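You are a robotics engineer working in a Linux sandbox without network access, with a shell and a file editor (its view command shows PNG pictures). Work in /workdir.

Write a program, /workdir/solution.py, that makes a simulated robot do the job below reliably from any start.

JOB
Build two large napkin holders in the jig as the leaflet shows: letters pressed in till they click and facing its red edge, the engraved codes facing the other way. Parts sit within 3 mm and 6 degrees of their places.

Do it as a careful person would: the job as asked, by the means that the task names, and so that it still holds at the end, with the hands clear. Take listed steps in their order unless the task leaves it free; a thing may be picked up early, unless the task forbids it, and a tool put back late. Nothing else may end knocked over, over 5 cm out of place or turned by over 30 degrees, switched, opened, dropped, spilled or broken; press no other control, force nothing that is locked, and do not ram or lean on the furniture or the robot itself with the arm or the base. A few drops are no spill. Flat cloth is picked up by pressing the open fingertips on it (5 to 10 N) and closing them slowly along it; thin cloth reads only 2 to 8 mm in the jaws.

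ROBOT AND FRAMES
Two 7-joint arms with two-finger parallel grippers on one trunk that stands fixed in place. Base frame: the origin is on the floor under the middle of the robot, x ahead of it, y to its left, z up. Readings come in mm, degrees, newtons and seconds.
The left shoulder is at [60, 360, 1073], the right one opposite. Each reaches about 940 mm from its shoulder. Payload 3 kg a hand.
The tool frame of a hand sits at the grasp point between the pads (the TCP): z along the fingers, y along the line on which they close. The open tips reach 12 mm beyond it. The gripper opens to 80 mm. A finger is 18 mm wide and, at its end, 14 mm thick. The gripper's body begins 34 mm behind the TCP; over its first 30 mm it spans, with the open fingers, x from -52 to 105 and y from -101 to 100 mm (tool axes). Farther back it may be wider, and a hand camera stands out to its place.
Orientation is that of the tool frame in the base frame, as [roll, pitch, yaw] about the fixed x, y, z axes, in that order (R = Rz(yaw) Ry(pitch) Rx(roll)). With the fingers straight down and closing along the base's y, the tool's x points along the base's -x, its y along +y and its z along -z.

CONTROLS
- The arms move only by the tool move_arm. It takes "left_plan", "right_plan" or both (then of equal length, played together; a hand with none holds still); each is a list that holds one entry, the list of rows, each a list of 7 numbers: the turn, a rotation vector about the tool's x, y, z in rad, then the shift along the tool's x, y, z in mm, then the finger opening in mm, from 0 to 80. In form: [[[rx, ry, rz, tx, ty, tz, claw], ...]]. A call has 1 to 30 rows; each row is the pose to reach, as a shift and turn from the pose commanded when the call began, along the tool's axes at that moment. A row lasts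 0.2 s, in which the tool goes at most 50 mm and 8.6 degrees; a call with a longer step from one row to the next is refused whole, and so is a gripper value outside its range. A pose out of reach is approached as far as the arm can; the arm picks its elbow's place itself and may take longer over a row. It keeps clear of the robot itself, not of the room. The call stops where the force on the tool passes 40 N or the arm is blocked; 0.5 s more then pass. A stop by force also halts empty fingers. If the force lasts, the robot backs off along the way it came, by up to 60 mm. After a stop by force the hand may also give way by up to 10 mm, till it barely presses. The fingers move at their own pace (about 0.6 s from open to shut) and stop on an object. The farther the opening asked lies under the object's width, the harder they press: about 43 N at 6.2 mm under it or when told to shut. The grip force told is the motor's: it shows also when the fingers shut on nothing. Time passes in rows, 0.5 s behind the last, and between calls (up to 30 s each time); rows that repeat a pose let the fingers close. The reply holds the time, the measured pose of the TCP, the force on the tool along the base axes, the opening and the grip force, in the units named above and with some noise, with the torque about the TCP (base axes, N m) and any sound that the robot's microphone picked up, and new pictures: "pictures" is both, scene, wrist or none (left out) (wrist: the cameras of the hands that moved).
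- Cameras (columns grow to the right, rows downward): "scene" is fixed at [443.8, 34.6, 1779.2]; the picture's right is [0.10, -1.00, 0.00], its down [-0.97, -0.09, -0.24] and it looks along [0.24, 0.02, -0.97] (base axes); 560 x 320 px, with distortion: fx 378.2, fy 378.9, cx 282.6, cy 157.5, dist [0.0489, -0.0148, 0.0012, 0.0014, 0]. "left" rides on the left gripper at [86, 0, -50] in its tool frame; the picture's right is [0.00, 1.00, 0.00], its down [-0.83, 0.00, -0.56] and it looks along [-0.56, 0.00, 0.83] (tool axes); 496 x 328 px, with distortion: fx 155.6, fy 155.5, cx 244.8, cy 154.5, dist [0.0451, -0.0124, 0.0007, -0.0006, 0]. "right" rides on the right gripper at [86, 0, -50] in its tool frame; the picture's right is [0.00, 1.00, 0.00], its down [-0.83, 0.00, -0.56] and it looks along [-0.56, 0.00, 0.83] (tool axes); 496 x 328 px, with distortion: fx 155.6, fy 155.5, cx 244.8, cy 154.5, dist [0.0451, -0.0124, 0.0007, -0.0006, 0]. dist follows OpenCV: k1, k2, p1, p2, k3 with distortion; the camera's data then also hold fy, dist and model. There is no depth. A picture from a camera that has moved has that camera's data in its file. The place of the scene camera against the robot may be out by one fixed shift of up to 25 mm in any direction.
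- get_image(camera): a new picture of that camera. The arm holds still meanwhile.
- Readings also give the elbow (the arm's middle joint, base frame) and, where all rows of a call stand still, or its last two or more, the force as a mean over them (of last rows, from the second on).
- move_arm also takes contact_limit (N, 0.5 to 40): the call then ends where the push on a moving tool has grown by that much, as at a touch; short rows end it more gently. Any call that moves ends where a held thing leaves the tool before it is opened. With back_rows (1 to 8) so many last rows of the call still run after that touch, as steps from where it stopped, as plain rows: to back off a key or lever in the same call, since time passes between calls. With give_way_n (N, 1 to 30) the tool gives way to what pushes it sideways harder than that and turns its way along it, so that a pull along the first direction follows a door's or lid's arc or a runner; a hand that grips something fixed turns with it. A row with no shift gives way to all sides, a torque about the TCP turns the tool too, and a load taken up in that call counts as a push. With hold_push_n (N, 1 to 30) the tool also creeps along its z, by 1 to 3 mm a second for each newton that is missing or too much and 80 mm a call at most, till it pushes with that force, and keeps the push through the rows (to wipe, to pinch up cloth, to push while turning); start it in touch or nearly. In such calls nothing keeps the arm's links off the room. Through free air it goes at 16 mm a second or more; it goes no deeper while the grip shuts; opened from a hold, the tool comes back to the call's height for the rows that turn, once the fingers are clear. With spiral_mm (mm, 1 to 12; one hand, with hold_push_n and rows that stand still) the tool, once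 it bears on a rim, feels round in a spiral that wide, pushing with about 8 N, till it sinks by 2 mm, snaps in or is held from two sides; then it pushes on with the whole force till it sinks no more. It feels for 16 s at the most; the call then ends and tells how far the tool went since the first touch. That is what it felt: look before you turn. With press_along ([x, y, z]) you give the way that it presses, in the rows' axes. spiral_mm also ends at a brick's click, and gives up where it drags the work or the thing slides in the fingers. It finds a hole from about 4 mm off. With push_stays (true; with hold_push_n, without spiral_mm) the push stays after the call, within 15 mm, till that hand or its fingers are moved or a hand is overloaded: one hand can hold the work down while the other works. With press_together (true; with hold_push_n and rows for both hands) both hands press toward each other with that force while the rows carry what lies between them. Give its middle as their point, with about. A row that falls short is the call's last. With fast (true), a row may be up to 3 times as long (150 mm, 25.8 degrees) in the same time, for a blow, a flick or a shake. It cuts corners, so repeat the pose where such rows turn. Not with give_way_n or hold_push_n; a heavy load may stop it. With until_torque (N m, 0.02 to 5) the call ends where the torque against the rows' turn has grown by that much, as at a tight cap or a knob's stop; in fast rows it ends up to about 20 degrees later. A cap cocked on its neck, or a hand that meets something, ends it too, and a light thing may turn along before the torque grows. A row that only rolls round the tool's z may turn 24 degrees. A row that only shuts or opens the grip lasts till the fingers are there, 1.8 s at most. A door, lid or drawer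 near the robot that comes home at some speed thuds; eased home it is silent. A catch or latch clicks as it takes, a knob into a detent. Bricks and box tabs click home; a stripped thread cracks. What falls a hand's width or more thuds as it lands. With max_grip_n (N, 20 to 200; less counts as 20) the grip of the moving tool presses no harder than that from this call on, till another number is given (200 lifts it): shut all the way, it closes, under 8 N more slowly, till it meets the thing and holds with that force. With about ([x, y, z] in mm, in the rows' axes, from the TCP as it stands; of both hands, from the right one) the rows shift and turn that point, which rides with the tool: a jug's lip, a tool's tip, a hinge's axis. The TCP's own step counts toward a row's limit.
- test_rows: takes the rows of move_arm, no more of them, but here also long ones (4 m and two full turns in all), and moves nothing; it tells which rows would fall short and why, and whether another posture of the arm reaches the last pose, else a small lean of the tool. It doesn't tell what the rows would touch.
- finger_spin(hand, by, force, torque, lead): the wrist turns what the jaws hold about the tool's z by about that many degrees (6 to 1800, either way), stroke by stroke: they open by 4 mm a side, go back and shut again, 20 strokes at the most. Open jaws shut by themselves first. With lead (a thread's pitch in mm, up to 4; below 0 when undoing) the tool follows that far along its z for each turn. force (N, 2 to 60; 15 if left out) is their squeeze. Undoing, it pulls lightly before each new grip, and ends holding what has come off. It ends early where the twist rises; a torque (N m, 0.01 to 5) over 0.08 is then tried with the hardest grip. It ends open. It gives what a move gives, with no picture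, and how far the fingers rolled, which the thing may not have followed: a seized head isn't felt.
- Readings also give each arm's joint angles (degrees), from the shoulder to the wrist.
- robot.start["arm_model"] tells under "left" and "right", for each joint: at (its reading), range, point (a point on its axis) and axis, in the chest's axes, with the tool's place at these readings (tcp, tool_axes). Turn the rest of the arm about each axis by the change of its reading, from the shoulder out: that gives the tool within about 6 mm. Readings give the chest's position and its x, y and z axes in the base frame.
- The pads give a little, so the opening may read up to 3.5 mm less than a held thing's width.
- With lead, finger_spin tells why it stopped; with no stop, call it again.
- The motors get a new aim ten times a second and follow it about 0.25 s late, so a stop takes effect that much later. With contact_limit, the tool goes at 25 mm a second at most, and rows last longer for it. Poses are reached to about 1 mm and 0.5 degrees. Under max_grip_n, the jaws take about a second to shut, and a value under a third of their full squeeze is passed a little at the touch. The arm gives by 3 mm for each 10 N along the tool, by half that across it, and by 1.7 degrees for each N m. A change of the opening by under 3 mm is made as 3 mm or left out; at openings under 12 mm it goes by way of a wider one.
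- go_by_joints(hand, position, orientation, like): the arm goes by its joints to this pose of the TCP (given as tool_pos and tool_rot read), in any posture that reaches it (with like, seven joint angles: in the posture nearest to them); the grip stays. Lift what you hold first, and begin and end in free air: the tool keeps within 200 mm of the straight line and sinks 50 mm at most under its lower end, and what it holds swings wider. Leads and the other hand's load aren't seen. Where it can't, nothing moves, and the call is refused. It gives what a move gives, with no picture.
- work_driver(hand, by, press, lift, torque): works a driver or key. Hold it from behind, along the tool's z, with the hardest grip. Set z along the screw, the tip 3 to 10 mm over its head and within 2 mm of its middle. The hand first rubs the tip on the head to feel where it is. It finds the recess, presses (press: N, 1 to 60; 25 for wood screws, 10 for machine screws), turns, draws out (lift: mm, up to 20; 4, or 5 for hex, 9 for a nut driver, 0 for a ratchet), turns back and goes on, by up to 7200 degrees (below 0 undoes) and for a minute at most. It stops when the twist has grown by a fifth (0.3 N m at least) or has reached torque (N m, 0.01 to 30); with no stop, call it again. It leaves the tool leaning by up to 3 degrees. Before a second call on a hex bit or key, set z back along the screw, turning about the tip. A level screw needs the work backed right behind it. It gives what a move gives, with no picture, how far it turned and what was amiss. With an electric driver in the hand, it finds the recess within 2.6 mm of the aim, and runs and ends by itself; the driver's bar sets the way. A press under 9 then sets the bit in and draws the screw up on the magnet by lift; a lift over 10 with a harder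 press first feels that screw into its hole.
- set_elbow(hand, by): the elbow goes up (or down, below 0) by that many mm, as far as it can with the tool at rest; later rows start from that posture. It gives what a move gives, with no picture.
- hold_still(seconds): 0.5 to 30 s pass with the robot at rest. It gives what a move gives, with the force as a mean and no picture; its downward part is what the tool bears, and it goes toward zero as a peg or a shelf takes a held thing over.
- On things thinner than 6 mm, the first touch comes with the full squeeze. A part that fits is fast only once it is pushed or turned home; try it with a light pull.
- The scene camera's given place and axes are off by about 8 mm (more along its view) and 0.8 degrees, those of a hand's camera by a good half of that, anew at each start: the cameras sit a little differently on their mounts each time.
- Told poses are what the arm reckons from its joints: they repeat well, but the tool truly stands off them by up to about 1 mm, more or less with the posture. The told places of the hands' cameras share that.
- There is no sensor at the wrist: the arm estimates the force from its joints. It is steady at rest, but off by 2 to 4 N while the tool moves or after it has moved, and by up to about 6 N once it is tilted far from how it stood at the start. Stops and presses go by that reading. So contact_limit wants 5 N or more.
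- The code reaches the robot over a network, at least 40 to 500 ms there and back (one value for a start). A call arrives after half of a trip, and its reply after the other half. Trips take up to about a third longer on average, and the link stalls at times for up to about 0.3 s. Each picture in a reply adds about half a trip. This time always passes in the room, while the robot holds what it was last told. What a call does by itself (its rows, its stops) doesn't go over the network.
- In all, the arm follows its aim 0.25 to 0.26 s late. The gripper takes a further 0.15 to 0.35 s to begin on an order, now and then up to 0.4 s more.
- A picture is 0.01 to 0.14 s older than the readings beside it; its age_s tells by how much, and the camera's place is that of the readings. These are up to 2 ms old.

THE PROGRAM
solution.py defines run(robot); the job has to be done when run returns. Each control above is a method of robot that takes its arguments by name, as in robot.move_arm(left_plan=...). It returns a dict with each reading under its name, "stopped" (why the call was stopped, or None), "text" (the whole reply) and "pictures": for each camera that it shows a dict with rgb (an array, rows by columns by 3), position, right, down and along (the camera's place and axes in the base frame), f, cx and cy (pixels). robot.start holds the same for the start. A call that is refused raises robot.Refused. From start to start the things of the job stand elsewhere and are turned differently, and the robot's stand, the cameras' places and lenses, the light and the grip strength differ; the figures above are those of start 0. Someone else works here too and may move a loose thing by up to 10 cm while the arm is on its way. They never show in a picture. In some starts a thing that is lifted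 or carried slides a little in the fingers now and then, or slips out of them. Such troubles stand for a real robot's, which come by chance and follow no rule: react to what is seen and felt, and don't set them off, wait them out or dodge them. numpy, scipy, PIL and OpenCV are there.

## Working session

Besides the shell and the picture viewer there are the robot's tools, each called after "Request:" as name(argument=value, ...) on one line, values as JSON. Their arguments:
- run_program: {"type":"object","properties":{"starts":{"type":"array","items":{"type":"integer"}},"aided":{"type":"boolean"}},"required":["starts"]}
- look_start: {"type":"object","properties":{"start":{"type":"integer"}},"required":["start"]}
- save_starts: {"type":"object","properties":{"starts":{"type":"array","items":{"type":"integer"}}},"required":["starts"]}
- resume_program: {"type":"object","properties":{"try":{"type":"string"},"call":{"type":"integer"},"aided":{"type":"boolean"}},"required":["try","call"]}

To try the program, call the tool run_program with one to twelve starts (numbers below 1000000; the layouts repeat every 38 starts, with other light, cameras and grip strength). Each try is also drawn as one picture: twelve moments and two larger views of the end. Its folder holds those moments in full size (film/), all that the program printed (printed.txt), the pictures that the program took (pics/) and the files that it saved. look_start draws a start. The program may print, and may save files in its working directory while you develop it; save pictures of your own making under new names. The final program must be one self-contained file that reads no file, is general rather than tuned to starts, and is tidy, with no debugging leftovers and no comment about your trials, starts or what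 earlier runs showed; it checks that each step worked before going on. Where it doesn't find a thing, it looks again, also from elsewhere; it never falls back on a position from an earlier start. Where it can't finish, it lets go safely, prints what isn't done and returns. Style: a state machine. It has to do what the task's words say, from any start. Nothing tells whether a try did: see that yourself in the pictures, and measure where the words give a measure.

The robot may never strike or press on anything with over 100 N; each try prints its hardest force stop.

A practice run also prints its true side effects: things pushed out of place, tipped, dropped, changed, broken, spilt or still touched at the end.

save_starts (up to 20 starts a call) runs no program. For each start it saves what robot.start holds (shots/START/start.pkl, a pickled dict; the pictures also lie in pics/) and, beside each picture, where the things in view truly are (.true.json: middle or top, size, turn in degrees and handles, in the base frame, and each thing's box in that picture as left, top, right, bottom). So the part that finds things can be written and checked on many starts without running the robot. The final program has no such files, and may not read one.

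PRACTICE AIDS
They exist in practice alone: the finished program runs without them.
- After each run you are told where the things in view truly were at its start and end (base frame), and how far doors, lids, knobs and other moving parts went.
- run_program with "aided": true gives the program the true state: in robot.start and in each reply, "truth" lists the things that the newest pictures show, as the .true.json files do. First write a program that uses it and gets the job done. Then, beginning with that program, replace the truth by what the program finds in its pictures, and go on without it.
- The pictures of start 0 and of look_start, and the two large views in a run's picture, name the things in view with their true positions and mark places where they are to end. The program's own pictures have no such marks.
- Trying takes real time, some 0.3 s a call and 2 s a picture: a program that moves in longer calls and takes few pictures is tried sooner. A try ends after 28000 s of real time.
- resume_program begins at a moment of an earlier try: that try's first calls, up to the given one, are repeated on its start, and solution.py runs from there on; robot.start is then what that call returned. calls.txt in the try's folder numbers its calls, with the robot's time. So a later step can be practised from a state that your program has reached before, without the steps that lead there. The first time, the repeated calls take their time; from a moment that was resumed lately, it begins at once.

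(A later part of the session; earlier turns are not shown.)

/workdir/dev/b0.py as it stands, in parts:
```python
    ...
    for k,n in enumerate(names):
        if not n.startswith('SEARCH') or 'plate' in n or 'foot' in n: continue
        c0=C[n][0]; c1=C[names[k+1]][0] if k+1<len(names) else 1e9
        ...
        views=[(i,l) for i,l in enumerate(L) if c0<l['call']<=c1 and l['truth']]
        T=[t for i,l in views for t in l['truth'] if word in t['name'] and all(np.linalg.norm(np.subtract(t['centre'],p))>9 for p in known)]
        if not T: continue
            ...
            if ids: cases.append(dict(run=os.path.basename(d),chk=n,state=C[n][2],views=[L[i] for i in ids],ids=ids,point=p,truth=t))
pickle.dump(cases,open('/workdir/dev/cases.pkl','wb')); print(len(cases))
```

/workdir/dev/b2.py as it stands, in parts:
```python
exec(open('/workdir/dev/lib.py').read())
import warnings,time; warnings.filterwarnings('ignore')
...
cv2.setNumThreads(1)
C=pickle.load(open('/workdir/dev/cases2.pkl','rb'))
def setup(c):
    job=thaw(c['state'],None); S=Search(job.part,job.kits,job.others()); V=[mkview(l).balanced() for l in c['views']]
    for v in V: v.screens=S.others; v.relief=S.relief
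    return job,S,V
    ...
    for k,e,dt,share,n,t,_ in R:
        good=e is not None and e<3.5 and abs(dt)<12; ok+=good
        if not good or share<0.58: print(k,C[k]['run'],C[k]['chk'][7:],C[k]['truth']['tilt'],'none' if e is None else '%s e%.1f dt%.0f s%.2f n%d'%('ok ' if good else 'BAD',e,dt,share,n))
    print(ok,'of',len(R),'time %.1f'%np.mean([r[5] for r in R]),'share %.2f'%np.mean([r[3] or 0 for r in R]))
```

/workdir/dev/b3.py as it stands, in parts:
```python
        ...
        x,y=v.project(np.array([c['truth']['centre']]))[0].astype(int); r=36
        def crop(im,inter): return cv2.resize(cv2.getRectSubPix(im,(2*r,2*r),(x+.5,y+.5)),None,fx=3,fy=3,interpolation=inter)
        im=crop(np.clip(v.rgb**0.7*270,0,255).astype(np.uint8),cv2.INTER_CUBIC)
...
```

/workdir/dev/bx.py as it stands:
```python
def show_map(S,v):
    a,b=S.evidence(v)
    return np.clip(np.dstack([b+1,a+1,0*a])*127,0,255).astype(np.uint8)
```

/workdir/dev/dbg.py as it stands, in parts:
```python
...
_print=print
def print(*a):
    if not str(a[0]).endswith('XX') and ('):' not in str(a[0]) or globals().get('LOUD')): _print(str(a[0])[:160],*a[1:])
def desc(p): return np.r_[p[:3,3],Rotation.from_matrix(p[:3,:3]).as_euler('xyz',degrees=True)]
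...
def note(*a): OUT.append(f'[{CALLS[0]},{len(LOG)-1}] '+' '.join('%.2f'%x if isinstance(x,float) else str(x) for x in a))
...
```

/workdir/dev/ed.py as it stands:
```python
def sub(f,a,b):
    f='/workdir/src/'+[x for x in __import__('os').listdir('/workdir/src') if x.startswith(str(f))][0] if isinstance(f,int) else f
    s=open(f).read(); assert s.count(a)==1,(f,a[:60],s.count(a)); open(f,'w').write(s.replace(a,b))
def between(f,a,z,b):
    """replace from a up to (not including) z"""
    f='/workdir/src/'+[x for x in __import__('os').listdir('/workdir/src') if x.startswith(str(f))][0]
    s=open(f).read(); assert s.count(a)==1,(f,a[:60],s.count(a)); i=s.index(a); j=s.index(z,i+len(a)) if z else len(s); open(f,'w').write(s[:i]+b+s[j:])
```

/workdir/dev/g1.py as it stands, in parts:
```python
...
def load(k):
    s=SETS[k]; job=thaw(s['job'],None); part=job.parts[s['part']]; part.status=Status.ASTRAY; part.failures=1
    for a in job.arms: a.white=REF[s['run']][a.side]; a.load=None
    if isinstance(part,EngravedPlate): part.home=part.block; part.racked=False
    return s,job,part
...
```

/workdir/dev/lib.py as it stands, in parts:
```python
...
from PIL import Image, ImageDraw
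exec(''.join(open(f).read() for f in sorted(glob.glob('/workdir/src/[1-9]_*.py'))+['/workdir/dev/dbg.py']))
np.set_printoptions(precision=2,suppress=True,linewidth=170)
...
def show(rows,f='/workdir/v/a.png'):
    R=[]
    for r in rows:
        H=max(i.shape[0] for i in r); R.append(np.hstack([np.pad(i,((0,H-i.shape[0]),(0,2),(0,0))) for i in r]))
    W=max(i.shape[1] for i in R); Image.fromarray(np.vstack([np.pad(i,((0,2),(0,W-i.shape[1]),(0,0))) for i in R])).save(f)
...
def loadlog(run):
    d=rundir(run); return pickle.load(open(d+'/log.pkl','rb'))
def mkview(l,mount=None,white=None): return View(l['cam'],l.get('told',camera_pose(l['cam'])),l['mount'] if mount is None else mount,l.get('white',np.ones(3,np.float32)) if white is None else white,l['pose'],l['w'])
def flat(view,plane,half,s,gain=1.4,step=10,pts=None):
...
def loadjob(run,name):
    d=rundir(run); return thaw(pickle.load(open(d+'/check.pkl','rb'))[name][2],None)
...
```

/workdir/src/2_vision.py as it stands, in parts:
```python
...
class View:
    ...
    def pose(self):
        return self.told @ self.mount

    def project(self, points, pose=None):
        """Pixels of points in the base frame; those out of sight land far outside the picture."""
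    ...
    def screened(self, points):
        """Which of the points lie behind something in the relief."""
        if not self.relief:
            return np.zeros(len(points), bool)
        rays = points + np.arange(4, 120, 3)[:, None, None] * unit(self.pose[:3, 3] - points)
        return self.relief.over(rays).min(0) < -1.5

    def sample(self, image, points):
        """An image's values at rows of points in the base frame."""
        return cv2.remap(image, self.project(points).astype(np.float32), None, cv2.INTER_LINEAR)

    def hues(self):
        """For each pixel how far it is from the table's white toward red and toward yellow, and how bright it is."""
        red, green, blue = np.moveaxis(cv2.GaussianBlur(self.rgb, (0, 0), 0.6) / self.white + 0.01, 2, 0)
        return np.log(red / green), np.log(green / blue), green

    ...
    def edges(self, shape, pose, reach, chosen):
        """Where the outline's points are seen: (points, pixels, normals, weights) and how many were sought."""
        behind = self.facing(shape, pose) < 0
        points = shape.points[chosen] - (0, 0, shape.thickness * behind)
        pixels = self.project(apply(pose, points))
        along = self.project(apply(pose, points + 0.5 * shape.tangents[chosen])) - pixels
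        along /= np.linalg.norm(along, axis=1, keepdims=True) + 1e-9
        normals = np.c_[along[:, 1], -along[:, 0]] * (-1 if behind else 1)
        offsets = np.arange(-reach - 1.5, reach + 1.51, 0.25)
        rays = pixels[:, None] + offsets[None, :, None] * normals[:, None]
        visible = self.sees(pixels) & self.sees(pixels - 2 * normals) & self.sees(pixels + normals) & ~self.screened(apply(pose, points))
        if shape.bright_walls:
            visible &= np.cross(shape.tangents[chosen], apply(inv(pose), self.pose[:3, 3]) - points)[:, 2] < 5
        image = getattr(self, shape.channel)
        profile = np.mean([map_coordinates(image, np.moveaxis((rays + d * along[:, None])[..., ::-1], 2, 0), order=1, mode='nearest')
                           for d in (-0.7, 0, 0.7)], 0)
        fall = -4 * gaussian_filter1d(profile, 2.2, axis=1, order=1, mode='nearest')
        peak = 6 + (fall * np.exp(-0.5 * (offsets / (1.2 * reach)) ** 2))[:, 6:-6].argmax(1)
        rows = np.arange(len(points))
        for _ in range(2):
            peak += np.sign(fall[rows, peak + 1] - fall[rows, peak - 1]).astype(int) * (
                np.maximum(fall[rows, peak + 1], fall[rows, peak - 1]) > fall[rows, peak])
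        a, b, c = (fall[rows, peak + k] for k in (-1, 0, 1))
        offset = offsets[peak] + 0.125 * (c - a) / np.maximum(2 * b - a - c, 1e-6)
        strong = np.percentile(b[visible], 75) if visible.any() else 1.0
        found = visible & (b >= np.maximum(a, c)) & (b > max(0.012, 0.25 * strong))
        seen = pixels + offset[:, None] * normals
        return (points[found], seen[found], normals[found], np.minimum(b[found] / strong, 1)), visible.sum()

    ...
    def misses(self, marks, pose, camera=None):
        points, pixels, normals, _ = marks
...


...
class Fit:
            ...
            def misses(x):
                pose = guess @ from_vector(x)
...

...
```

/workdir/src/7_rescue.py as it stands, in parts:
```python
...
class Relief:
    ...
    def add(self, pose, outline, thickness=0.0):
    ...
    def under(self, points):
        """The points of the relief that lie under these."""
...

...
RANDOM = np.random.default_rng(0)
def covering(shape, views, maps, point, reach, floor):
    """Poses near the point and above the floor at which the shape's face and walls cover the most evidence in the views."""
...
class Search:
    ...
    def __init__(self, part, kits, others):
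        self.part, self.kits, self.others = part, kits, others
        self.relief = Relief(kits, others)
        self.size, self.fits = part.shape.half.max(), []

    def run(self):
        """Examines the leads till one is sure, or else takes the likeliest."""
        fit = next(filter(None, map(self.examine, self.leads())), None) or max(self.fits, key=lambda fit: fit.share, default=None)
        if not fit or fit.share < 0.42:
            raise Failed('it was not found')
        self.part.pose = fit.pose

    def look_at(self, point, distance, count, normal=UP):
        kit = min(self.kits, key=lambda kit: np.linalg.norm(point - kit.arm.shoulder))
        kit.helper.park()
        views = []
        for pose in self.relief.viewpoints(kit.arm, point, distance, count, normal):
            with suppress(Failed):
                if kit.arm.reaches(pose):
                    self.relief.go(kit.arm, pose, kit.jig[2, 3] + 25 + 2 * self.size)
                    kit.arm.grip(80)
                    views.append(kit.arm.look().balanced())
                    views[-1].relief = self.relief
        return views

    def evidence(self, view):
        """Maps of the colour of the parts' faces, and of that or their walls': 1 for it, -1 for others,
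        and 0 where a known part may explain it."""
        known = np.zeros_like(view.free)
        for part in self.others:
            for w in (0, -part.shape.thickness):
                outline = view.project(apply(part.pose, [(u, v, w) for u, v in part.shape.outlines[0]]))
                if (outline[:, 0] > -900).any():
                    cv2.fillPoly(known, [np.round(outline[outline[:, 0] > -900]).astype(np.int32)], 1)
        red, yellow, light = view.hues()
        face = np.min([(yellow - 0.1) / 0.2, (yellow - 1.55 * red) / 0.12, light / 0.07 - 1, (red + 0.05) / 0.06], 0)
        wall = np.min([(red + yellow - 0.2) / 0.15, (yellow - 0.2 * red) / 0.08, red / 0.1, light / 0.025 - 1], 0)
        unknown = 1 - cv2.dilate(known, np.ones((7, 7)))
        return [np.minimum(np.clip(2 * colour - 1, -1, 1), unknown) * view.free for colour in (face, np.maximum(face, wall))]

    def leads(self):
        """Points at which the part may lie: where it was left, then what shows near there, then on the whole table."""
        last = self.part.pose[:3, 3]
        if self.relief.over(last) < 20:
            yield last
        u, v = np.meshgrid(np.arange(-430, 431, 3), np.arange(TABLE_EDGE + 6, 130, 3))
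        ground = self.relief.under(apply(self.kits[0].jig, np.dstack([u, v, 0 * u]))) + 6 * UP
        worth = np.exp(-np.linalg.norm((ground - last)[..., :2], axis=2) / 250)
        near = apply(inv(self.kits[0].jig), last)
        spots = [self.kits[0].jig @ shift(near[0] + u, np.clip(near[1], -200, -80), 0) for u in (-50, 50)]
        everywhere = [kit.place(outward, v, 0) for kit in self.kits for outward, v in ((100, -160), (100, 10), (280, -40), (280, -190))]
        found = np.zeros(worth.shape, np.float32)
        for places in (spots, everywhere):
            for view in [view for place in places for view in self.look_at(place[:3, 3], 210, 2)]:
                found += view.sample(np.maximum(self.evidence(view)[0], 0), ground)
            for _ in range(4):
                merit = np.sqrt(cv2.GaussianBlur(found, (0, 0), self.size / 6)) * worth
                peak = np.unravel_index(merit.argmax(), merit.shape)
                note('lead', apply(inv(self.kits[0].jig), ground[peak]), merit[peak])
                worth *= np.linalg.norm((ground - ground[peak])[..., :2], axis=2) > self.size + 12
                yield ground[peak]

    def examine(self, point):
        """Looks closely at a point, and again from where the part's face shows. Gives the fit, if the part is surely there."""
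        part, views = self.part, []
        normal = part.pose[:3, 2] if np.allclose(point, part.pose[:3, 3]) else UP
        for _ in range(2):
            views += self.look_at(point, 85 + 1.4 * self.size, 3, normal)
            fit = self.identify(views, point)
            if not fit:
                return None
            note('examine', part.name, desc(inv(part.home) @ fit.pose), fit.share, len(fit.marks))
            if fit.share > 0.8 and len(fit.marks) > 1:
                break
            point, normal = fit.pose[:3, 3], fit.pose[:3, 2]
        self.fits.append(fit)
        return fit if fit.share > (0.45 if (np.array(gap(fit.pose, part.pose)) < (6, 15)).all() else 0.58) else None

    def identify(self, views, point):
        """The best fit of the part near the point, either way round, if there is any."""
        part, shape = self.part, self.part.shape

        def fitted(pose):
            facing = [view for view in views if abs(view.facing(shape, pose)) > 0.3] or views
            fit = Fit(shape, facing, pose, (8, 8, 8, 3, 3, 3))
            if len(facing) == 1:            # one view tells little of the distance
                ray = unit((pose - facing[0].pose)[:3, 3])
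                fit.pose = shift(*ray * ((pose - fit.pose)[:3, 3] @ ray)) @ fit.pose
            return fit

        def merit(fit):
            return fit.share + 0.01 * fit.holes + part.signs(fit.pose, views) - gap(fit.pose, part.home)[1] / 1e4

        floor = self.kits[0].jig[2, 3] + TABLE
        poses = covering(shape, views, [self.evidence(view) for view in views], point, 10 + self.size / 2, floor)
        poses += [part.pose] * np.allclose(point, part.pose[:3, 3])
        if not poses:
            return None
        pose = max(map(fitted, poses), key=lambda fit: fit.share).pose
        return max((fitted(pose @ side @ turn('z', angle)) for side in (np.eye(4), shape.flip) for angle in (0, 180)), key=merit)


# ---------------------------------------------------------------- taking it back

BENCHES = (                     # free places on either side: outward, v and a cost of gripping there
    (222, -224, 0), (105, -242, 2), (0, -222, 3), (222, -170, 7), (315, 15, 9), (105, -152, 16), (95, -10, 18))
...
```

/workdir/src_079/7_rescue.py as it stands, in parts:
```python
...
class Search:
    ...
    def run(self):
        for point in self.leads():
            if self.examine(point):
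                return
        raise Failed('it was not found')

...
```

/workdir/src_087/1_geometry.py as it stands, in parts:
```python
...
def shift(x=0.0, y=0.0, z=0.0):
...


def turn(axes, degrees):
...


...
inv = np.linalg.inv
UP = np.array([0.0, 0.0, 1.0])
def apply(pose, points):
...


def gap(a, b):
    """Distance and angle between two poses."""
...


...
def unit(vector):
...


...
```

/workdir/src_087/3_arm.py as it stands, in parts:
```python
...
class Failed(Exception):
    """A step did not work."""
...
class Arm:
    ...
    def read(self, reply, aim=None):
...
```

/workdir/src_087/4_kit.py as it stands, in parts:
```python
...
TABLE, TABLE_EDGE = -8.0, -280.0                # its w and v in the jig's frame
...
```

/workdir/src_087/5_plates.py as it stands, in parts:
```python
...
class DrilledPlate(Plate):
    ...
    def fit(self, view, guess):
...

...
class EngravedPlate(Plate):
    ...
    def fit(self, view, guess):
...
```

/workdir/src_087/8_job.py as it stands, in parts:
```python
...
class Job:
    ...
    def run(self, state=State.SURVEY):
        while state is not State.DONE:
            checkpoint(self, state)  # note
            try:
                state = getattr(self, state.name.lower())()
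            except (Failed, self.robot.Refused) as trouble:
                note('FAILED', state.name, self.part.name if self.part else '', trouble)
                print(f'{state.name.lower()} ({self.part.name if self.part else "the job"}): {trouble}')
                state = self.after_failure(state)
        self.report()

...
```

```bash
cd /workdir; cat > dev/b5.py <<'E'
exec(open('/workdir/dev/b2.py').read().split("if __name__")[0])
F=[c for c in pickle.load(open('/workdir/dev/false.pkl','rb')) if c['views']]
def cover(S,V,pose):
    shape=S.part.shape; inner=shape.points-np.cross(UP,shape.tangents)*1.2; pts=apply(pose,np.vstack([inner-(0,0,.8),inner-(0,0,shape.thickness-.8)]))
    out=[]
    for v in V:
        e=v.sample(S.evidence(v)[1],pts[None])[0]; ok=~v.screened(pts); out.append(e[ok].sum()/max(ok.sum(),len(ok)/2))
    return np.mean(out),min(out)
def two(c):
    global RANDOM; RANDOM=np.random.default_rng(0)
    job,S,V=setup(c); fit=S.identify(V,c['point'])
    return (fit.share,*cover(S,V,fit.pose),len(fit.marks),*apply(inv(job.kits[0].jig),fit.pose[:3,3])) if fit else (0,-1,-1,0,0,0,0)
if __name__=='__main__':
    T=[c for k,c in enumerate(C) if 30<c['truth']['tilt']<172 and k not in(28,55)]
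    with Pool(2) as p: A=np.array(p.map(two,T,1)); B=np.array(p.map(two,F,1))
    print(A[np.argsort(A[:,0])][:8]); print(A[np.argsort(A[:,1])][:6]); print('false',len(B),(B[:,0]>0).sum()); o=np.argsort(-B[:,0])[:14]
    for i in o: print(i,F[i]['run'],F[i]['chk'][7:],B[i])
    print(B[np.argsort(-B[:,1])][:8])
E
OMP_NUM_THREADS=1 timeout 560 python3 dev/b5.py
```

```text
multiprocessing.pool.RemoteTraceback: 
"""
Traceback (most recent call last):
  File "/workdir/dev/b5.py", line 11, in two
    job,S,V=setup(c); fit=S.identify(V,c['point'])
                          ~~~~~~~~~~^^^^^^^^^^^^^^
  File "<string>", line 1994, in identify
  File "<string>", line 1986, in merit
  File "<string>", line 57, in gap
  File "<string>", line 44, in to_vector
  File "scipy/spatial/transform/_rotation.pyx", line 1159, in scipy.spatial.transform._rotation.Rotation.from_matrix
numpy.linalg.LinAlgError: SVD did not converge
"""

The above exception was the direct cause of the following exception:

Traceback (most recent call last):
  File "/workdir/dev/b5.py", line 15, in <module>
    with Pool(2) as p: A=np.array(p.map(two,T,1)); B=np.array(p.map(two,F,1))
                                                              ~~~~~^^^^^^^^^
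numpy.linalg.LinAlgError: SVD did not converge
```

```bash
cd /workdir; cat > dev/b6.py <<'E'
exec(open('/workdir/dev/b5.py').read().split("if __name__")[0])
import traceback
def three(i):
    try: two(F[i])
    except Exception as e:
        global solve; s0=solve
        def solve(misses,weights,start,spread,scale):
            x=s0(misses,weights,start,spread,scale)
            if not np.isfinite(x).all() and np.isfinite(start).all(): print(i,'n',len(weights),np.isfinite(weights).all(),np.isfinite(misses(np.array(start))).all(),weights.min() if len(weights) else 0)
            return x
        try: two(F[i])
        except Exception: pass
        solve=s0
with Pool(2) as p: p.map(three,range(len(F)),1)
E
OMP_NUM_THREADS=1 timeout 560 python3 dev/b6.py | head
```

```text
Traceback (most recent call last):
  File "/workdir/dev/b6.py", line 1, in <module>
    exec(open('/workdir/dev/b5.py').read().split("if __name__")[0])
    ~~~~^^^^^^^^^^^^^^^^^^^^^^^^^^^^^^^^^^^^^^^^^^^^^^^^^^^^^^^^^^^
  File "<string>", line 1
    exec(open('/workdir/dev/b2.py').read().split("
                                                 ^
SyntaxError: unterminated string literal (detected at line 1)
```

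```bash
cd /workdir; sed -i '1s/.*/exec(open("\/workdir\/dev\/b5.py").read().split("\\nif __name__")[0])/' dev/b6.py; OMP_NUM_THREADS=1 timeout 560 python3 dev/b6.py | head
```

```text
47 n 20 False True -inf
```

```bash
cd /workdir; cat > /tmp/e1.py <<'E'
exec(open('/workdir/dev/ed.py').read())
sub(2,"strong = np.percentile(b[visible], 75) if visible.any() else 1.0","strong = max(np.percentile(b[visible], 75), 0.012) if visible.any() else 1.0")
sub(8,"except (Failed, self.robot.Refused) as trouble:","except (Failed, ValueError, self.robot.Refused) as trouble:")
E
python3 /tmp/e1.py; OMP_NUM_THREADS=1 timeout 560 python3 dev/b5.py
```

```text
[[   0.48    0.79    0.66    1.     45.99  -88.52    0.93]
 [   0.48    0.89    0.84    2.     89.06 -192.89    7.75]
 [   0.62    0.93    0.82    3.   -106.27 
[[   0.81    0.16   -0.64    1.   -118.69 -124.17    7.6 ]
 [   0.63    0.75    0.63    2.    115.06 -136.72   12.63]
 [   0.69    0.77    0.7     3.   -100.3  
false 111 81
68 085_start3 right_first_8++ [   0.64    0.84    0.73    3.   -122.83  -74.72   -2.57]
43 079_start1 left_last_8+ [ 0.5  -0.66 -0.99  1.   -8.81 54.48 11.96]
84 087_start46 right_first_8++ [  0.49   0.33   0.03   1.   181.64 -10.7    2.43]
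27 078_start12 right_5+++++++++ [   0.47    0.21   -0.99    1.    341.39 -189.94    8.37]
92 087_start46 right_first_8+++ [  0.47   0.34   0.     1.   -13.24 -24.88  11.17]
78 087_start46 right_first_8+ [  0.42   0.36   0.     3.   -21.24 -34.95  10.23]
37 079_start1 left_last_8 [  0.42  -0.63  -1.     1.   -10.93  54.26  14.22]
4 078_start12 right_first_8++ [   0.4     0.5    -0.16    1.    352.64 -208.76    5.29]
103 087_start46 right_first_8++++ [ 0.4   0.05 -0.47  1.   18.47 33.   20.97]
101 087_start46 right_first_8++++ [  0.4    0.34   0.     1.   -16.18 -31.31  17.14]
47 079_start1 left_last_8++ [  0.36   0.08  -0.01   2.   170.01   8.06  -4.91]
76 087_start46 right_first_8+ [  0.34   0.45   0.14   2.    18.49 -23.48   7.19]
86 087_start46 right_first_8++ [  0.3    0.07   0.03   2.    16.87 -32.48  16.8 ]
79 087_start46 right_first_8+ [  0.3    0.44   0.34   1.    12.58 -21.68  14.77]
[[  0.15   1.     1.     3.   -73.47  41.1   17.8 ]
 [  0.11   1.     1.     3.   -64.74  44.45  17.99]
 [  0.05   1.     0.99   3.   -62.58  43.33  24.74]
 [  
```

```bash
cd /workdir; cat > dev/b7.py <<'E'
exec(open('/workdir/dev/b2.py').read().split("\nif __name__")[0])
W=pickle.load(open('/workdir/dev/wide.pkl','rb'))
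def ranks(c):
    job,S,V=setup(c); last=job.part.pose[:3,3]; truth=np.array(c['truth']['centre'])
    u,v=np.meshgrid(np.arange(-430,431,3),np.arange(TABLE_EDGE+6,130,3))
    ground=S.relief.under(apply(job.kits[0].jig,np.dstack([u,v,0*u])))+6*UP
    E=[[np.maximum(m,0) for m in S.evidence(x)] for x in V]; out=[]
    scr=[x.screened(ground.reshape(-1,3)).reshape(u.shape) for x in V]
    for mode in range(6):
        worth=np.exp(-np.linalg.norm((ground-last)[...,:2],axis=2)/250); k=(0,.5,1,.5,1,.7)[mode]
        seen=[cv2.GaussianBlur(x.sample(e[0]*(1-k)+e[1]*k,ground)*(1 if mode<3 else ~s),(0,0),S.size/6) for x,e,s in zip(V,E,scr)]
        found=np.sqrt(sum(seen)) if mode<5 else sum(np.sqrt(s) for s in seen)
        for r in range(8):
            merit=found*worth; peak=np.unravel_index(merit.argmax(),merit.shape)
            if np.linalg.norm((ground[peak]-truth)[:2])<S.size+8: break
            worth*=np.linalg.norm((ground-ground[peak])[...,:2],axis=2)>S.size+12
        out.append(r)
    return out
if __name__=='__main__':
    W=[c for c in W if c['views']]
    with Pool(2) as p: A=np.array(p.map(ranks,W,1))
    for c,a in zip(W,A):
        if a.any(): print(c['run'],c['chk'][7:],c['truth']['tilt'],a)
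    print((A==0).sum(0),(A<4).sum(0),len(A))
E
OMP_NUM_THREADS=1 timeout 560 python3 dev/b7.py
```

```text
078_start12 right_first_8++ 90 [0 0 1 0 1 1]
078_start12 right_5++++++ 90 [1 1 2 1 2 1]
078_start12 right_5+++++++ 90 [0 1 2 0 2 1]
078_start12 right_5++++++++ 90 [1 1 2 1 2 1]
078_start12 right_5+++++++++ 90 [1 1 2 1 2 1]
078_start19 right_first_8 85 [1 0 0 0 0 0]
078_start7 left_5 90 [0 0 1 0 1 0]
078_start8 right_last_8 24 [2 7 7 7 7 7]
079_start1 left_last_8 16 [7 7 7 7 7 7]
079_start1 left_last_8+ 16 [7 7 7 7 7 7]
079_start1 left_last_8++ 16 [7 7 7 7 7 7]
079_start1 left_last_8+++ 16 [7 7 7 7 7 7]
079_start19 left_last_8 160 [0 0 0 0 0 1]
079_start19 right_last_8 33 [4 7 7 7 7 7]
079_start20 right_N++++++ 63 [1 2 2 1 2 1]
085_start19 left_5 128 [0 0 0 0 0 1]
087_start46 right_first_8 90 [6 2 5 1 3 3]
087_start46 right_first_8+ 90 [2 1 4 1 3 2]
087_start46 right_first_8++ 90 [2 1 2 1 2 2]
087_start46 right_first_8+++ 90 [2 1 3 1 3 2]
087_start46 right_first_8++++ 90 [0 3 4 3 4 3]
087_start49 left_K 24 [0 0 1 0 0 0]
087_start57 left_first_8 90 [3 0 0 0 0 0]
[65 65 62 66 63 62] [75 75 72 75 74 75] 81
```

```bash
cd /workdir; cat > /tmp/e1.py <<'E'
exec(open('/workdir/dev/ed.py').read())
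sub(7,"found += view.sample(np.maximum(self.evidence(view)[0], 0), ground)","found += view.sample(np.maximum(self.evidence(view), 0).mean(0), ground) * ~view.screened(ground)")
sub(2,'''            return np.zeros(len(points), bool)
        rays = points + np.arange(4, 120, 3)[:, None, None] * unit(self.pose[:3, 3] - points)
''','''            return np.zeros(points.shape[:-1], bool)
        rays = points + np.multiply.outer(np.arange(4, 120, 3), unit(self.pose[:3, 3] - points))
''')
sub(7,"self.size, self.fits = part.shape.half.max(), []","self.size, self.guesses = part.shape.half.max(), []")
between(7,"        fit = next(filter(None, map(self.examine","    def look_at(",'''        sure = any(map(self.examine, self.leads()))
        certainty, pose = self.guesses[-1] if sure else max(self.guesses, key=lambda guess: guess[0], default=(0, None))
        if certainty < 0.45:
            raise Failed('it was not found')
        self.part.pose = pose

''')
between(7,"    def examine(self, point):","        def fitted(pose):",'''    def examine(self, point):
        """Looks closely at a point, and again from where the part's face shows. True if the part is surely there."""
        part, views = self.part, []
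        normal = part.pose[:3, 2] if np.allclose(point, part.pose[:3, 3]) else UP
        for _ in range(2):
            views += self.look_at(point, 85 + 1.4 * self.size, 3, normal)
            fit, certainty = self.identify(views, point)
            note('examine', part.name, desc(inv(part.home) @ fit.pose) if fit else '', max(certainty, 0.0), fit and len(fit.marks))
            if certainty < 0.15:
                return False
            if fit.share > 0.8 and len(fit.marks) > 1:
                break
            point, normal = fit.pose[:3, 3], fit.pose[:3, 2]
        self.guesses.append((certainty, fit.pose))
        return certainty > (0.45 if (np.array(gap(fit.pose, part.pose)) < (6, 15)).all() else 0.57)

    def identify(self, views, point):
        """The best fit of the part near the point, either way round, and how well its edges and colours agree."""
        part, shape, maps = self.part, self.part.shape, [self.evidence(view) for view in views]

''')
between(7,"        floor = self.kits[0].jig[2, 3] + TABLE\n","\n\n# ---------------------------------------------------------------- taking it back",'''        poses = covering(shape, views, maps, point, 10 + self.size / 2, self.kits[0].jig[2, 3] + TABLE)
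        poses += [part.pose] * np.allclose(point, part.pose[:3, 3])
        if not poses or not views:
            return None, 0
        pose = max(map(fitted, poses), key=lambda fit: fit.share).pose
        fit = max((fitted(pose @ side @ turn('z', angle)) for side in (np.eye(4), shape.flip) for angle in (0, 180)), key=merit)
        inner = apply(fit.pose, [shape.points - 1.2 * np.cross(UP, shape.tangents) - w * UP for w in (0.8, shape.thickness - 0.8)])
        colours = np.concatenate([view.sample(bodies, inner)[~view.screened(inner)] for view, (_, bodies) in zip(views, maps)])
        return fit, fit.share + 0.4 * colours.sum() / max(len(colours), len(views) * len(shape.points)) - 0.2
''')
E
python3 /tmp/e1.py; grep -n "def unit" -A4 src/1_geometry.py; sed -i 's/fit=S.identify(V,c\[.point.\])/fit,cert=S.identify(V,c["point"])/; s/return k,e,tilt-t\[.tilt.\],fit.share/return k,e,tilt-t["tilt"],cert/' dev/b2.py; sed -i 's/fit=S.identify(V,c\[.point.\])/fit,cert=S.identify(V,c["point"])/; s/return (fit.share,/return (cert,/' dev/b5.py; sed -i 's/^def print(\*a):/def print(*a):\n    if not globals().get("CALLS",[0])[0] and "loadlog" in globals(): return _print(*a)/' dev/dbg.py; OMP_NUM_THREADS=1 timeout 560 python3 dev/b2.py w3;  OMP_NUM_THREADS=1 timeout 560 python3 dev/b5.py | head -24
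```

```text
73:def unit(vector):
74-    return vector / (np.linalg.norm(vector, axis=-1, keepdims=True) + 1e-12)
75-
76-
77-def angle_between(a, b):
28 079_start1 left_last_8 16 BAD e24.5 dt13 s0.29 n3
55 079_start20 right_N++++++ 63 BAD e32.5 dt-11 s-0.15 n3
103 085_start36 right_N+ 0 BAD e3.7 dt0 s1.08 n3
123 of 126 time 2.0 share 1.05
[[   0.59    0.79    0.66    1.     45.99  -88.52    0.93]
 [   0.64    0.89    0.84    2.     89.06 -192.89    7.75]
 [   0.69    0.16   -0.64    1.   -118.69 -124.17    7.6 ]
 [   0.74    0.75    0.63    2.    115.06 -136.72   12.63]
 [   0.74    0.79    0.66    1.   -134.67  -74.62    1.86]
 [   0.79    0.93    0.82    3.   -106.27 -231.75    1.55]
 [   0.8     0.77    0.7     3.   -100.3  -119.24    8.14]
 [   0.87    0.79    0.69    2.   -225.23 -204.94    2.3 ]]
[[   0.69    0.16   -0.64    1.   -118.69 -124.17    7.6 ]
 [   0.74    0.75    0.63    2.    115.06 -136.72   12.63]
 [   0.8     0.77    0.7     3.   -100.3  -119.24    8.14]
 [   0.59    0.79    0.66    1.     45.99  -88.52    0.93]
 [   0.74    0.79    0.66    1.   -134.67  -74.62    1.86]
 [   0.87    0.79    0.69    2.   -225.23 -204.94    2.3 ]]
false 111 73
68 085_start3 right_first_8++ [   0.78    0.84    0.73    3.   -122.83  -74.72   -2.57]
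92 087_start46 right_first_8+++ [  0.48   0.34   0.     1.   -13.24 -24.88  11.17]
62 079_start20 right_N++++++ [ 0.45  0.91  0.82  3.   35.72 63.65  4.59]
84 087_start46 right_first_8++ [  0.44   0.33   0.03   1.   181.64 -10.7    2.43]
61 079_start20 right_N++++++ [  0.43   0.96   0.92   3.   140.27  68.59   2.01]
39 079_start1 left_last_8+ [  0.42   0.95   0.92   3.   -29.39  39.55  33.19]
78 087_start46 right_first_8+ [  0.42   0.36   0.     3.   -21.24 -34.95  10.23]
63 079_start20 right_N++++++ [  0.41   0.92   0.81   3.   147.52  62.2    4.83]
101 087_start46 right_first_8++++ [  0.4    0.34   0.     1.   -16.18 -31.31  17.14]
```

```bash
cd /workdir; cat > /tmp/e1.py <<'E'
exec(open('/workdir/dev/ed.py').read())
sub(7,"if certainty < 0.45:","if certainty < 0.5:")
sub(7,"return certainty > (0.45 if","return certainty > (0.5 if")
E
python3 /tmp/e1.py
sed -e "s/if not n.startswith('SEARCH') or 'plate' in n or 'foot' in n: continue/if not n.startswith('SEARCH') or not ('plate' in n or 'foot' in n) or n.count('+')>3: continue/" -e "s/word={.*/word=part.name.split()[1]/" -e "s/known=.*/known=[apply(o.pose,(0,0,-3)) for o in job.others() if type(o) is type(part)]/" -e "s/>9 for p/>25 for p/" -e "s/<30/<70/g" -e "s/cases.pkl/casesP.pkl/" dev/b0.py > dev/b0p.py; python3 dev/b0p.py 081 085 087; python3 - <<'E'
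import pickle,numpy as np
C=pickle.load(open('/workdir/dev/casesP.pkl','rb')); keep=[]; seen=set()
for c in C:
    t=c['truth']; key=(c['run'],t['name'],tuple(np.round(np.array(t['centre'])/8)),round(t['tilt']/15))
    if key in seen: continue
    seen.add(key); keep.append(c)
    for v in c['views']: v['truth']=None
pickle.dump(keep,open('/workdir/dev/casesP2.pkl','wb')); print(len(keep))
E
sed -e "s/cases2.pkl/casesP2.pkl/" -e "s/e<3.5 and abs(dt)<12/e<7/" -e "s/share<0.58/share<0.7/" dev/b2.py > dev/b2p.py; OMP_NUM_THREADS=1 timeout 500 python3 dev/b2p.py p1
```

```text
73
56
0 081_start0 right_drilled_plate 131 BAD e35.5 dt-118 s0.40 n3
5 081_start19 right_foot+ 0 ok  e2.0 dt0 s0.42 n3
6 081_start19 left_drilled_plate 142 BAD e42.9 dt24 s-0.04 n3
9 081_start22 right_foot+ 0 ok  e1.8 dt0 s0.63 n3
17 081_start6 left_drilled_plate 142 BAD e12.1 dt-133 s0.09 n3
18 081_start9 right_engraved_plate 90 none
29 085_start26 left_engraved_plate 90 BAD e48.5 dt-17 s0.12 n2
38 085_start36 left_drilled_plate 132 BAD e35.6 dt-120 s0.39 n3
40 085_start36 left_engraved_plate 90 BAD e72.4 dt75 s1.15 n3
41 085_start4 right_drilled_plate 50 BAD e30.3 dt-14 s0.11 n2
43 085_start4 left_drilled_plate 73 BAD e85.0 dt79 s0.14 n2
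47 of 56 time 2.2 share 0.93
```

```bash
cd /workdir; sed -e "s#/workdir/src/#/workdir/src_087/#" dev/lib.py > dev/lib_old.py; sed -e "s#dev/lib.py#dev/lib_old.py#" -e 's/fit,cert=S.identify(V,c\["point"\])/fit=S.identify(V,c["point"]); cert=fit and fit.share/' dev/b2p.py > dev/b2o.py;  OMP_NUM_THREADS=1 timeout 500 python3 dev/b2o.py p0; sed -e "s#dev/b2.py#dev/b2p.py#" -e 's/r=36/r=108/; s/fx=3,fy=3/fx=1,fy=1/; s/)\*3),0/)),0/' dev/b3.py > dev/b3p.py; python3 dev/b3p.py 0,5,6,17,29,41 p1
```

```text
0 081_start0 right_drilled_plate 131 BAD e45.2 dt-128 s0.38 n3
5 081_start19 right_foot+ 0 ok  e2.0 dt0 s0.62 n3
6 081_start19 left_drilled_plate 142 BAD e33.4 dt34 s0.06 n3
17 081_start6 left_drilled_plate 142 BAD e11.2 dt-131 s0.21 n3
18 081_start9 right_engraved_plate 90 none
29 085_start26 left_engraved_plate 90 BAD e57.3 dt-24 s0.25 n2
34 085_start31 left_engraved_plate 93 ok  e1.3 dt-6 s0.62 n2
40 085_start36 left_engraved_plate 90 BAD e72.4 dt75 s0.96 n3
41 085_start4 right_drilled_plate 50 BAD e93.5 dt-49 s0.21 n3
43 085_start4 left_drilled_plate 73 BAD e79.2 dt-11 s0.41 n1
48 of 56 time 2.4 share 0.82
```

View /workdir/v/a.png

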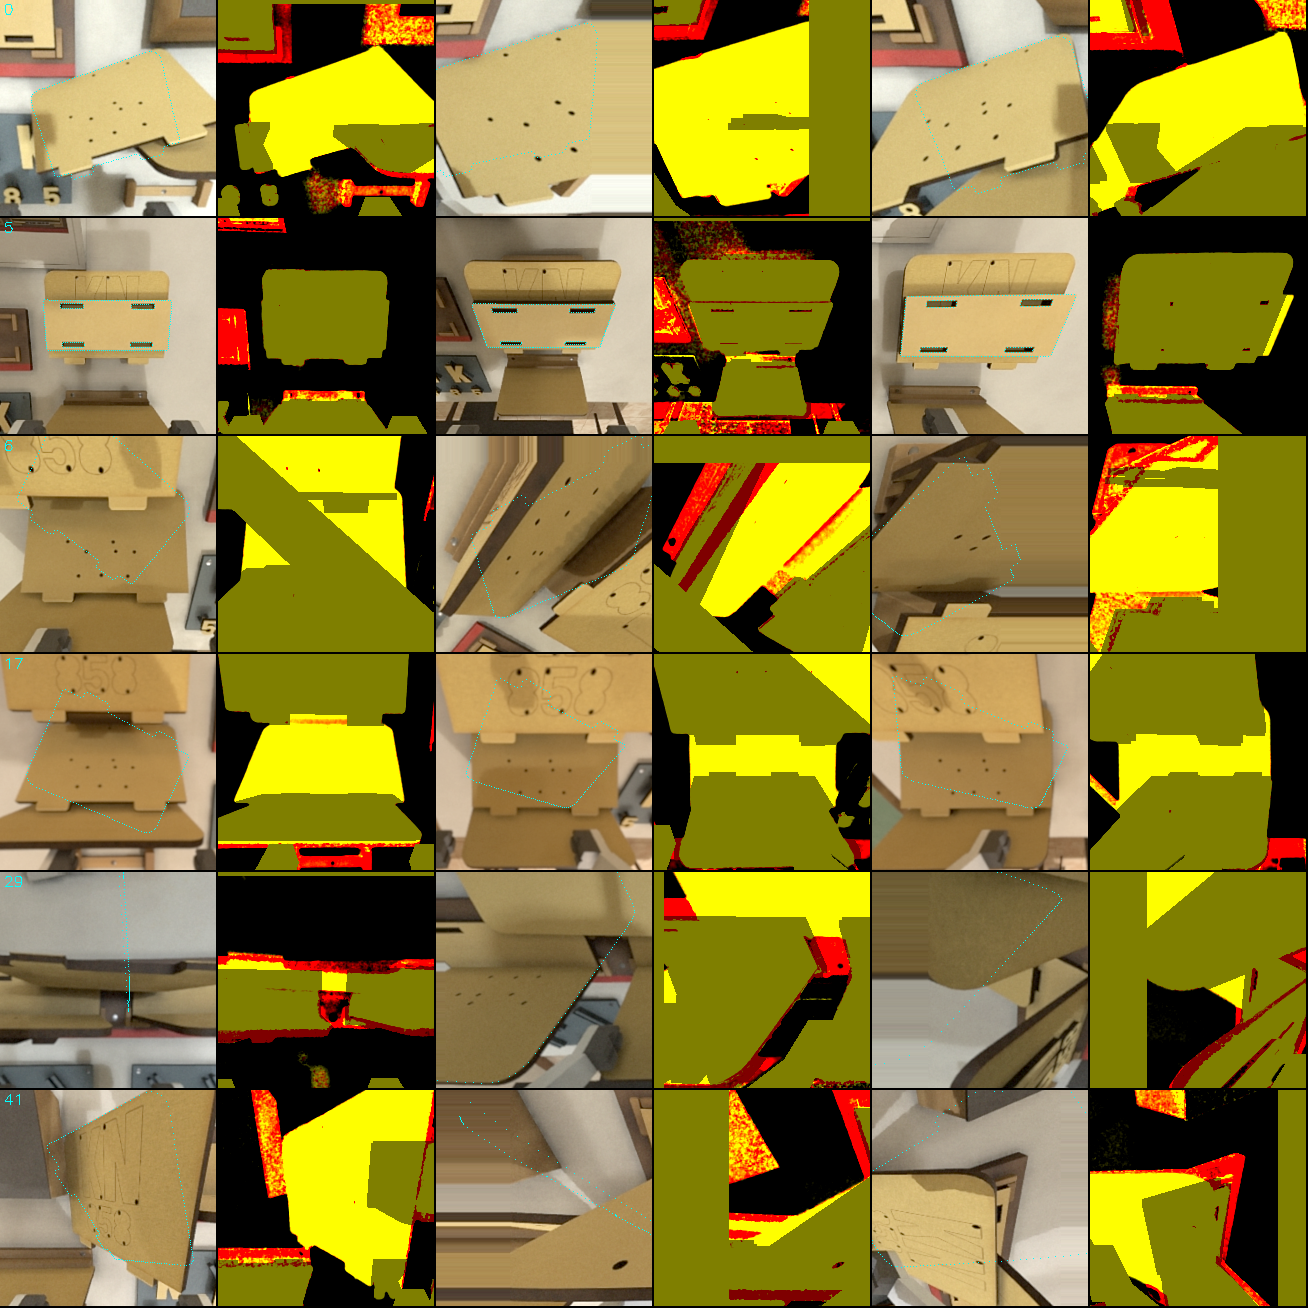

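```bash
cd /workdir; cat > /tmp/e1.py <<'E'
exec(open('/workdir/dev/ed.py').read())
between(7,"            for w in (0, -part.shape.thickness):\n                outline","        red, yellow, light = view.hues()",'''            pixels = np.round(view.project(apply(part.pose, part.body))).astype(np.int32)
            if (pixels[:, 0] > -900).any():
                cv2.fillPoly(known, [cv2.convexHull(pixels[pixels[:, 0] > -900])], 1)
''')
between(7,"        self.guesses.append((certainty, fit.pose))","    def identify(",'''        if (np.array(gap(fit.pose, part.pose)) < (6, 15)).all():
            certainty = max(certainty, fit.share + 0.1)
        self.guesses.append((certainty, fit.pose))
        return certainty > 0.57

''')
between(7,"        sure = any(map(self.examine","        if certainty < 0.5:",'''        any(map(self.examine, self.leads()))
        certainty, pose = max(self.guesses, key=lambda guess: guess[0], default=(0, None))
''')
sub(7,'''        any(map(self.examine, self.leads()))
''','''        for point in self.leads():
            if self.examine(point):
                break
''')
E
python3 /tmp/e1.py; OMP_NUM_THREADS=1 timeout 500 python3 dev/b2p.py p1;  OMP_NUM_THREADS=1 timeout 560 python3 dev/b2.py w3; grep -n "" runs/087_start41/notes.txt | sed -n '/INSTALL:right_first_8 /,/FIND:right_5/p' | grep -v "joints\|\] plate" | cut -d: -f2- | cut -c1-180 | head -64
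```

```text
0 081_start0 right_drilled_plate 131 BAD e39.5 dt-122 s0.38 n3
5 081_start19 right_foot+ 0 ok  e2.0 dt0 s0.42 n3
6 081_start19 left_drilled_plate 142 ok  e4.1 dt-113 s0.36 n3
9 081_start22 right_foot+ 0 ok  e1.8 dt0 s0.63 n3
18 081_start9 right_engraved_plate 90 none
29 085_start26 left_engraved_plate 90 BAD e50.5 dt42 s0.11 n1
33 085_start3 right_engraved_plate 90 ok  e2.6 dt0 s0.68 n1
38 085_start36 left_drilled_plate 132 BAD e49.2 dt44 s0.48 n3
40 085_start36 left_engraved_plate 90 BAD e72.4 dt75 s1.15 n3
41 085_start4 right_drilled_plate 50 BAD e92.8 dt125 s0.04 n3
43 085_start4 left_drilled_plate 73 BAD e78.1 dt-29 s0.03 n2
49 of 56 time 2.5 share 0.94
28 079_start1 left_last_8 16 BAD e26.0 dt15 s0.27 n3
55 079_start20 right_N++++++ 63 BAD e9.1 dt-4 s0.08 n2
103 085_start36 right_N+ 0 BAD e3.7 dt0 s1.08 n3
123 of 126 time 1.9 share 1.05
[704,97] == INSTALL:right_first_8 1558
[721,101] in hand [ 0.  0.  0. -0.] 0.90 17.80
[725,101] before 0 0.20 []
[733,101] push 9 13 16 18 22 25 30 w -2.50   bent 2.6
[737,102] in hand [ 0.  -2.2  0.   0. ] 0.91 16.00
[737,102] FAILED INSTALL right first 8 it has slid in the fingers
[737,102] == RECOVER:right_first_8 1627
[742,102] end []
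[756,103] in hand [ 6.18 -0.97  2.91  1.94  1.98 -0.74] 0.84
[758,103] laid 4.32 [ 0.  -3.8  9.5]
[767,103] == SEARCH:right_first_8 1696
[784,106] examine right first 8 [ 1.37 -6.73  1.17 15.26 -3.26 23.43] 0.95 3
[784,106] == RESTOCK:right_first_8 1722
[789,106] move right 27.70 3.57 3.60 [ 2. -5. 66.] [ 3. -0. 90.] [ 105. -198.   12.    0.    0.   -0.] False
[797,106] seize right first 8 26.70 27.70
[802,107] in hand [ 8.54 -0.58  0.17 -0.61 -0.55 -0.08] 0.79
[806,107] laid 0.15 [ 2.  -1.7  1. ]
[808,107] == SEARCH:right_first_8+ 1788
[832,110] examine right first 8 [-0.18  0.72 -0.62  0.23 -0.18 -1.29] 0.99 3
[832,110] == FIND:right_first_8+ 1830
[846,112] find right first 8 [-0.16  0.07  0.31  0.28  0.21 -0.03] 0.92 0
[846,112] == TAKE:right_first_8+ 1864
[848,112] touch 0.05 [ 1.3 -2.1  5.5]
[855,112] grip [-0.1  -0.09  0.02  0.04  0.07 -0.18]
[856,112] seize right first 8 17.80 19.25
[857,112] == INSTALL:right_first_8+ 1894
[872,115] in hand [ 0.   0.2  0.  -0.2] 0.89 17.80
[876,115]   ! move_arm stopped in row 6 (right hand): the held thing left the tool; the commanded pose is now the measured one
[876,115] MOVE FAILED target [757.05 -18.71 790.56 179.83 -61.61   0.08] at [ 757.2  -18.4  789.3 -179.9  -61.5   -0.2] q [  28.4   55.1   -0.9   84.1 -123.9   29.3  -37.5]
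[876,115] FAILED INSTALL right first 8 it slipped out of the right hand
[876,115] == RECOVER:right_first_8+ 1936
[881,115] end []
[894,115] == SEARCH:right_first_8++ 1976
[914,119] lead [ 56. -70.  -2.] 1.33
[928,122] examine right first 8 [-50.1  124.23 -15.52   0.25   1.21  93.34] 0.90 3
[928,122] == RESTOCK:right_first_8+ 2037
[933,122] move left 27.70 8.37 11.11 [  1. -16. 183.] [-17.   0.  90.] [ 105. -198.   12.    0.    0.   -0.] False
[942,122] seize right first 8 26.20 27.70
[948,123] in hand [-0.09 -1.17  0.4   2.67 -0.64  0.33] 0.73
[950,123] laid 0.34 [ 1.  -0.8  1.1]
[952,123] == SEARCH:right_first_8+++ 2104
[976,126] examine right first 8 [ -0.7   -0.16  -6.07 179.74   0.25 179.49] 0.98 3
[976,126] == RESTOCK:right_first_8++ 2146
[981,126] move right 26.62 21.50 71.51 [-40. -39.  46.] [  0. -60. 180.] [-224. -212.    7.  -56.  -40.  -23.] False
[989,126] seize right first 8 27.90 26.62
[990,126]   ! move_arm stopped in row 6 (right hand): the force on the tool passed its limit at 40 N (the readings are from after the stop); the commanded pose is now the measured 
[990,126] MOVE FAILED target [603.84 -46.61 782.16 180.   -56.   -45.61] at [603.4 -46.8 768.8 179.4 -55.5 -45. ] q [ 31.6  47.5  11.9 101.8 -79.3  66.1 -35.8]
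[990,126] FAILED RESTOCK right first 8 the right arm was stopped (stopped in row 6 (right hand): the force on the tool passed its limit at 40 N (the readings are from after the sto
[990,126] == RECOVER:right_first_8++ 2187
[998,127] in hand [ 0.22  0.02  4.61 -2.8   2.4   0.  ] 0.06
[1003,127] laid 0.47 [-3.9  2.7  4. ]
[1012,127] == SEARCH:right_first_8++++ 2257
[1028,130] examine right first 8 [-335.4   -18.25  -10.92    6.62  -20.47  -80.47] 0.90 3
[1028,130] == RESTOCK:right_first_8+++ 2281
[1033,130] move left 27.70 6.78 12.13 [  3. -16.  12.] [37. -0. 90.] [ 105. -198.   12.    0.    0.   -0.] False
[1038,130] FAILED RESTOCK right first 8 there was no room for the fingers
[1038,130] == RECOVER:right_first_8+++ 2305
[1046,130] == SEARCH:right_first_8+++++ 2324
[1063,133] examine right first 8 [-335.43  -18.29  -10.54    6.32  -22.3   -81.62] 0.90 3
[1063,133] == RESTOCK:right_first_8++++ 2350
[1068,133] move left 27.70 4.62 8.93 [ 1. -8. 11.] [30. -0. 90.] [ 105. -198.   12.    0.    0.   -0.] False
[1073,133] FAILED RESTOCK right first 8 there was no room for the fingers
[1073,133] == RECOVER:right_first_8++++ 2374
[1081,133] == FIND:right_K 2391
```

```bash
cd /workdir; cat > dev/m4.py <<'E'
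exec(open('/workdir/dev/lib.py').read())
job=loadjob('087_start41','SEARCH:right_first_8++++'); L=loadlog('087_start41'); ims=[]
for i in (128,129,130):
    v=mkview(L[i]); print(apply(inv(job.kits[0].jig),v.pose[:3,3]).round())
    ims.append(flat(v,job.kits[0].jig@shift(-260,-200,5.5),(55,50),4))
show([ims])
E
python3 dev/m4.py
```

```text
[-218. -133.   89.]
[-155. -168.   88.]
[-282. -168.   88.]
```

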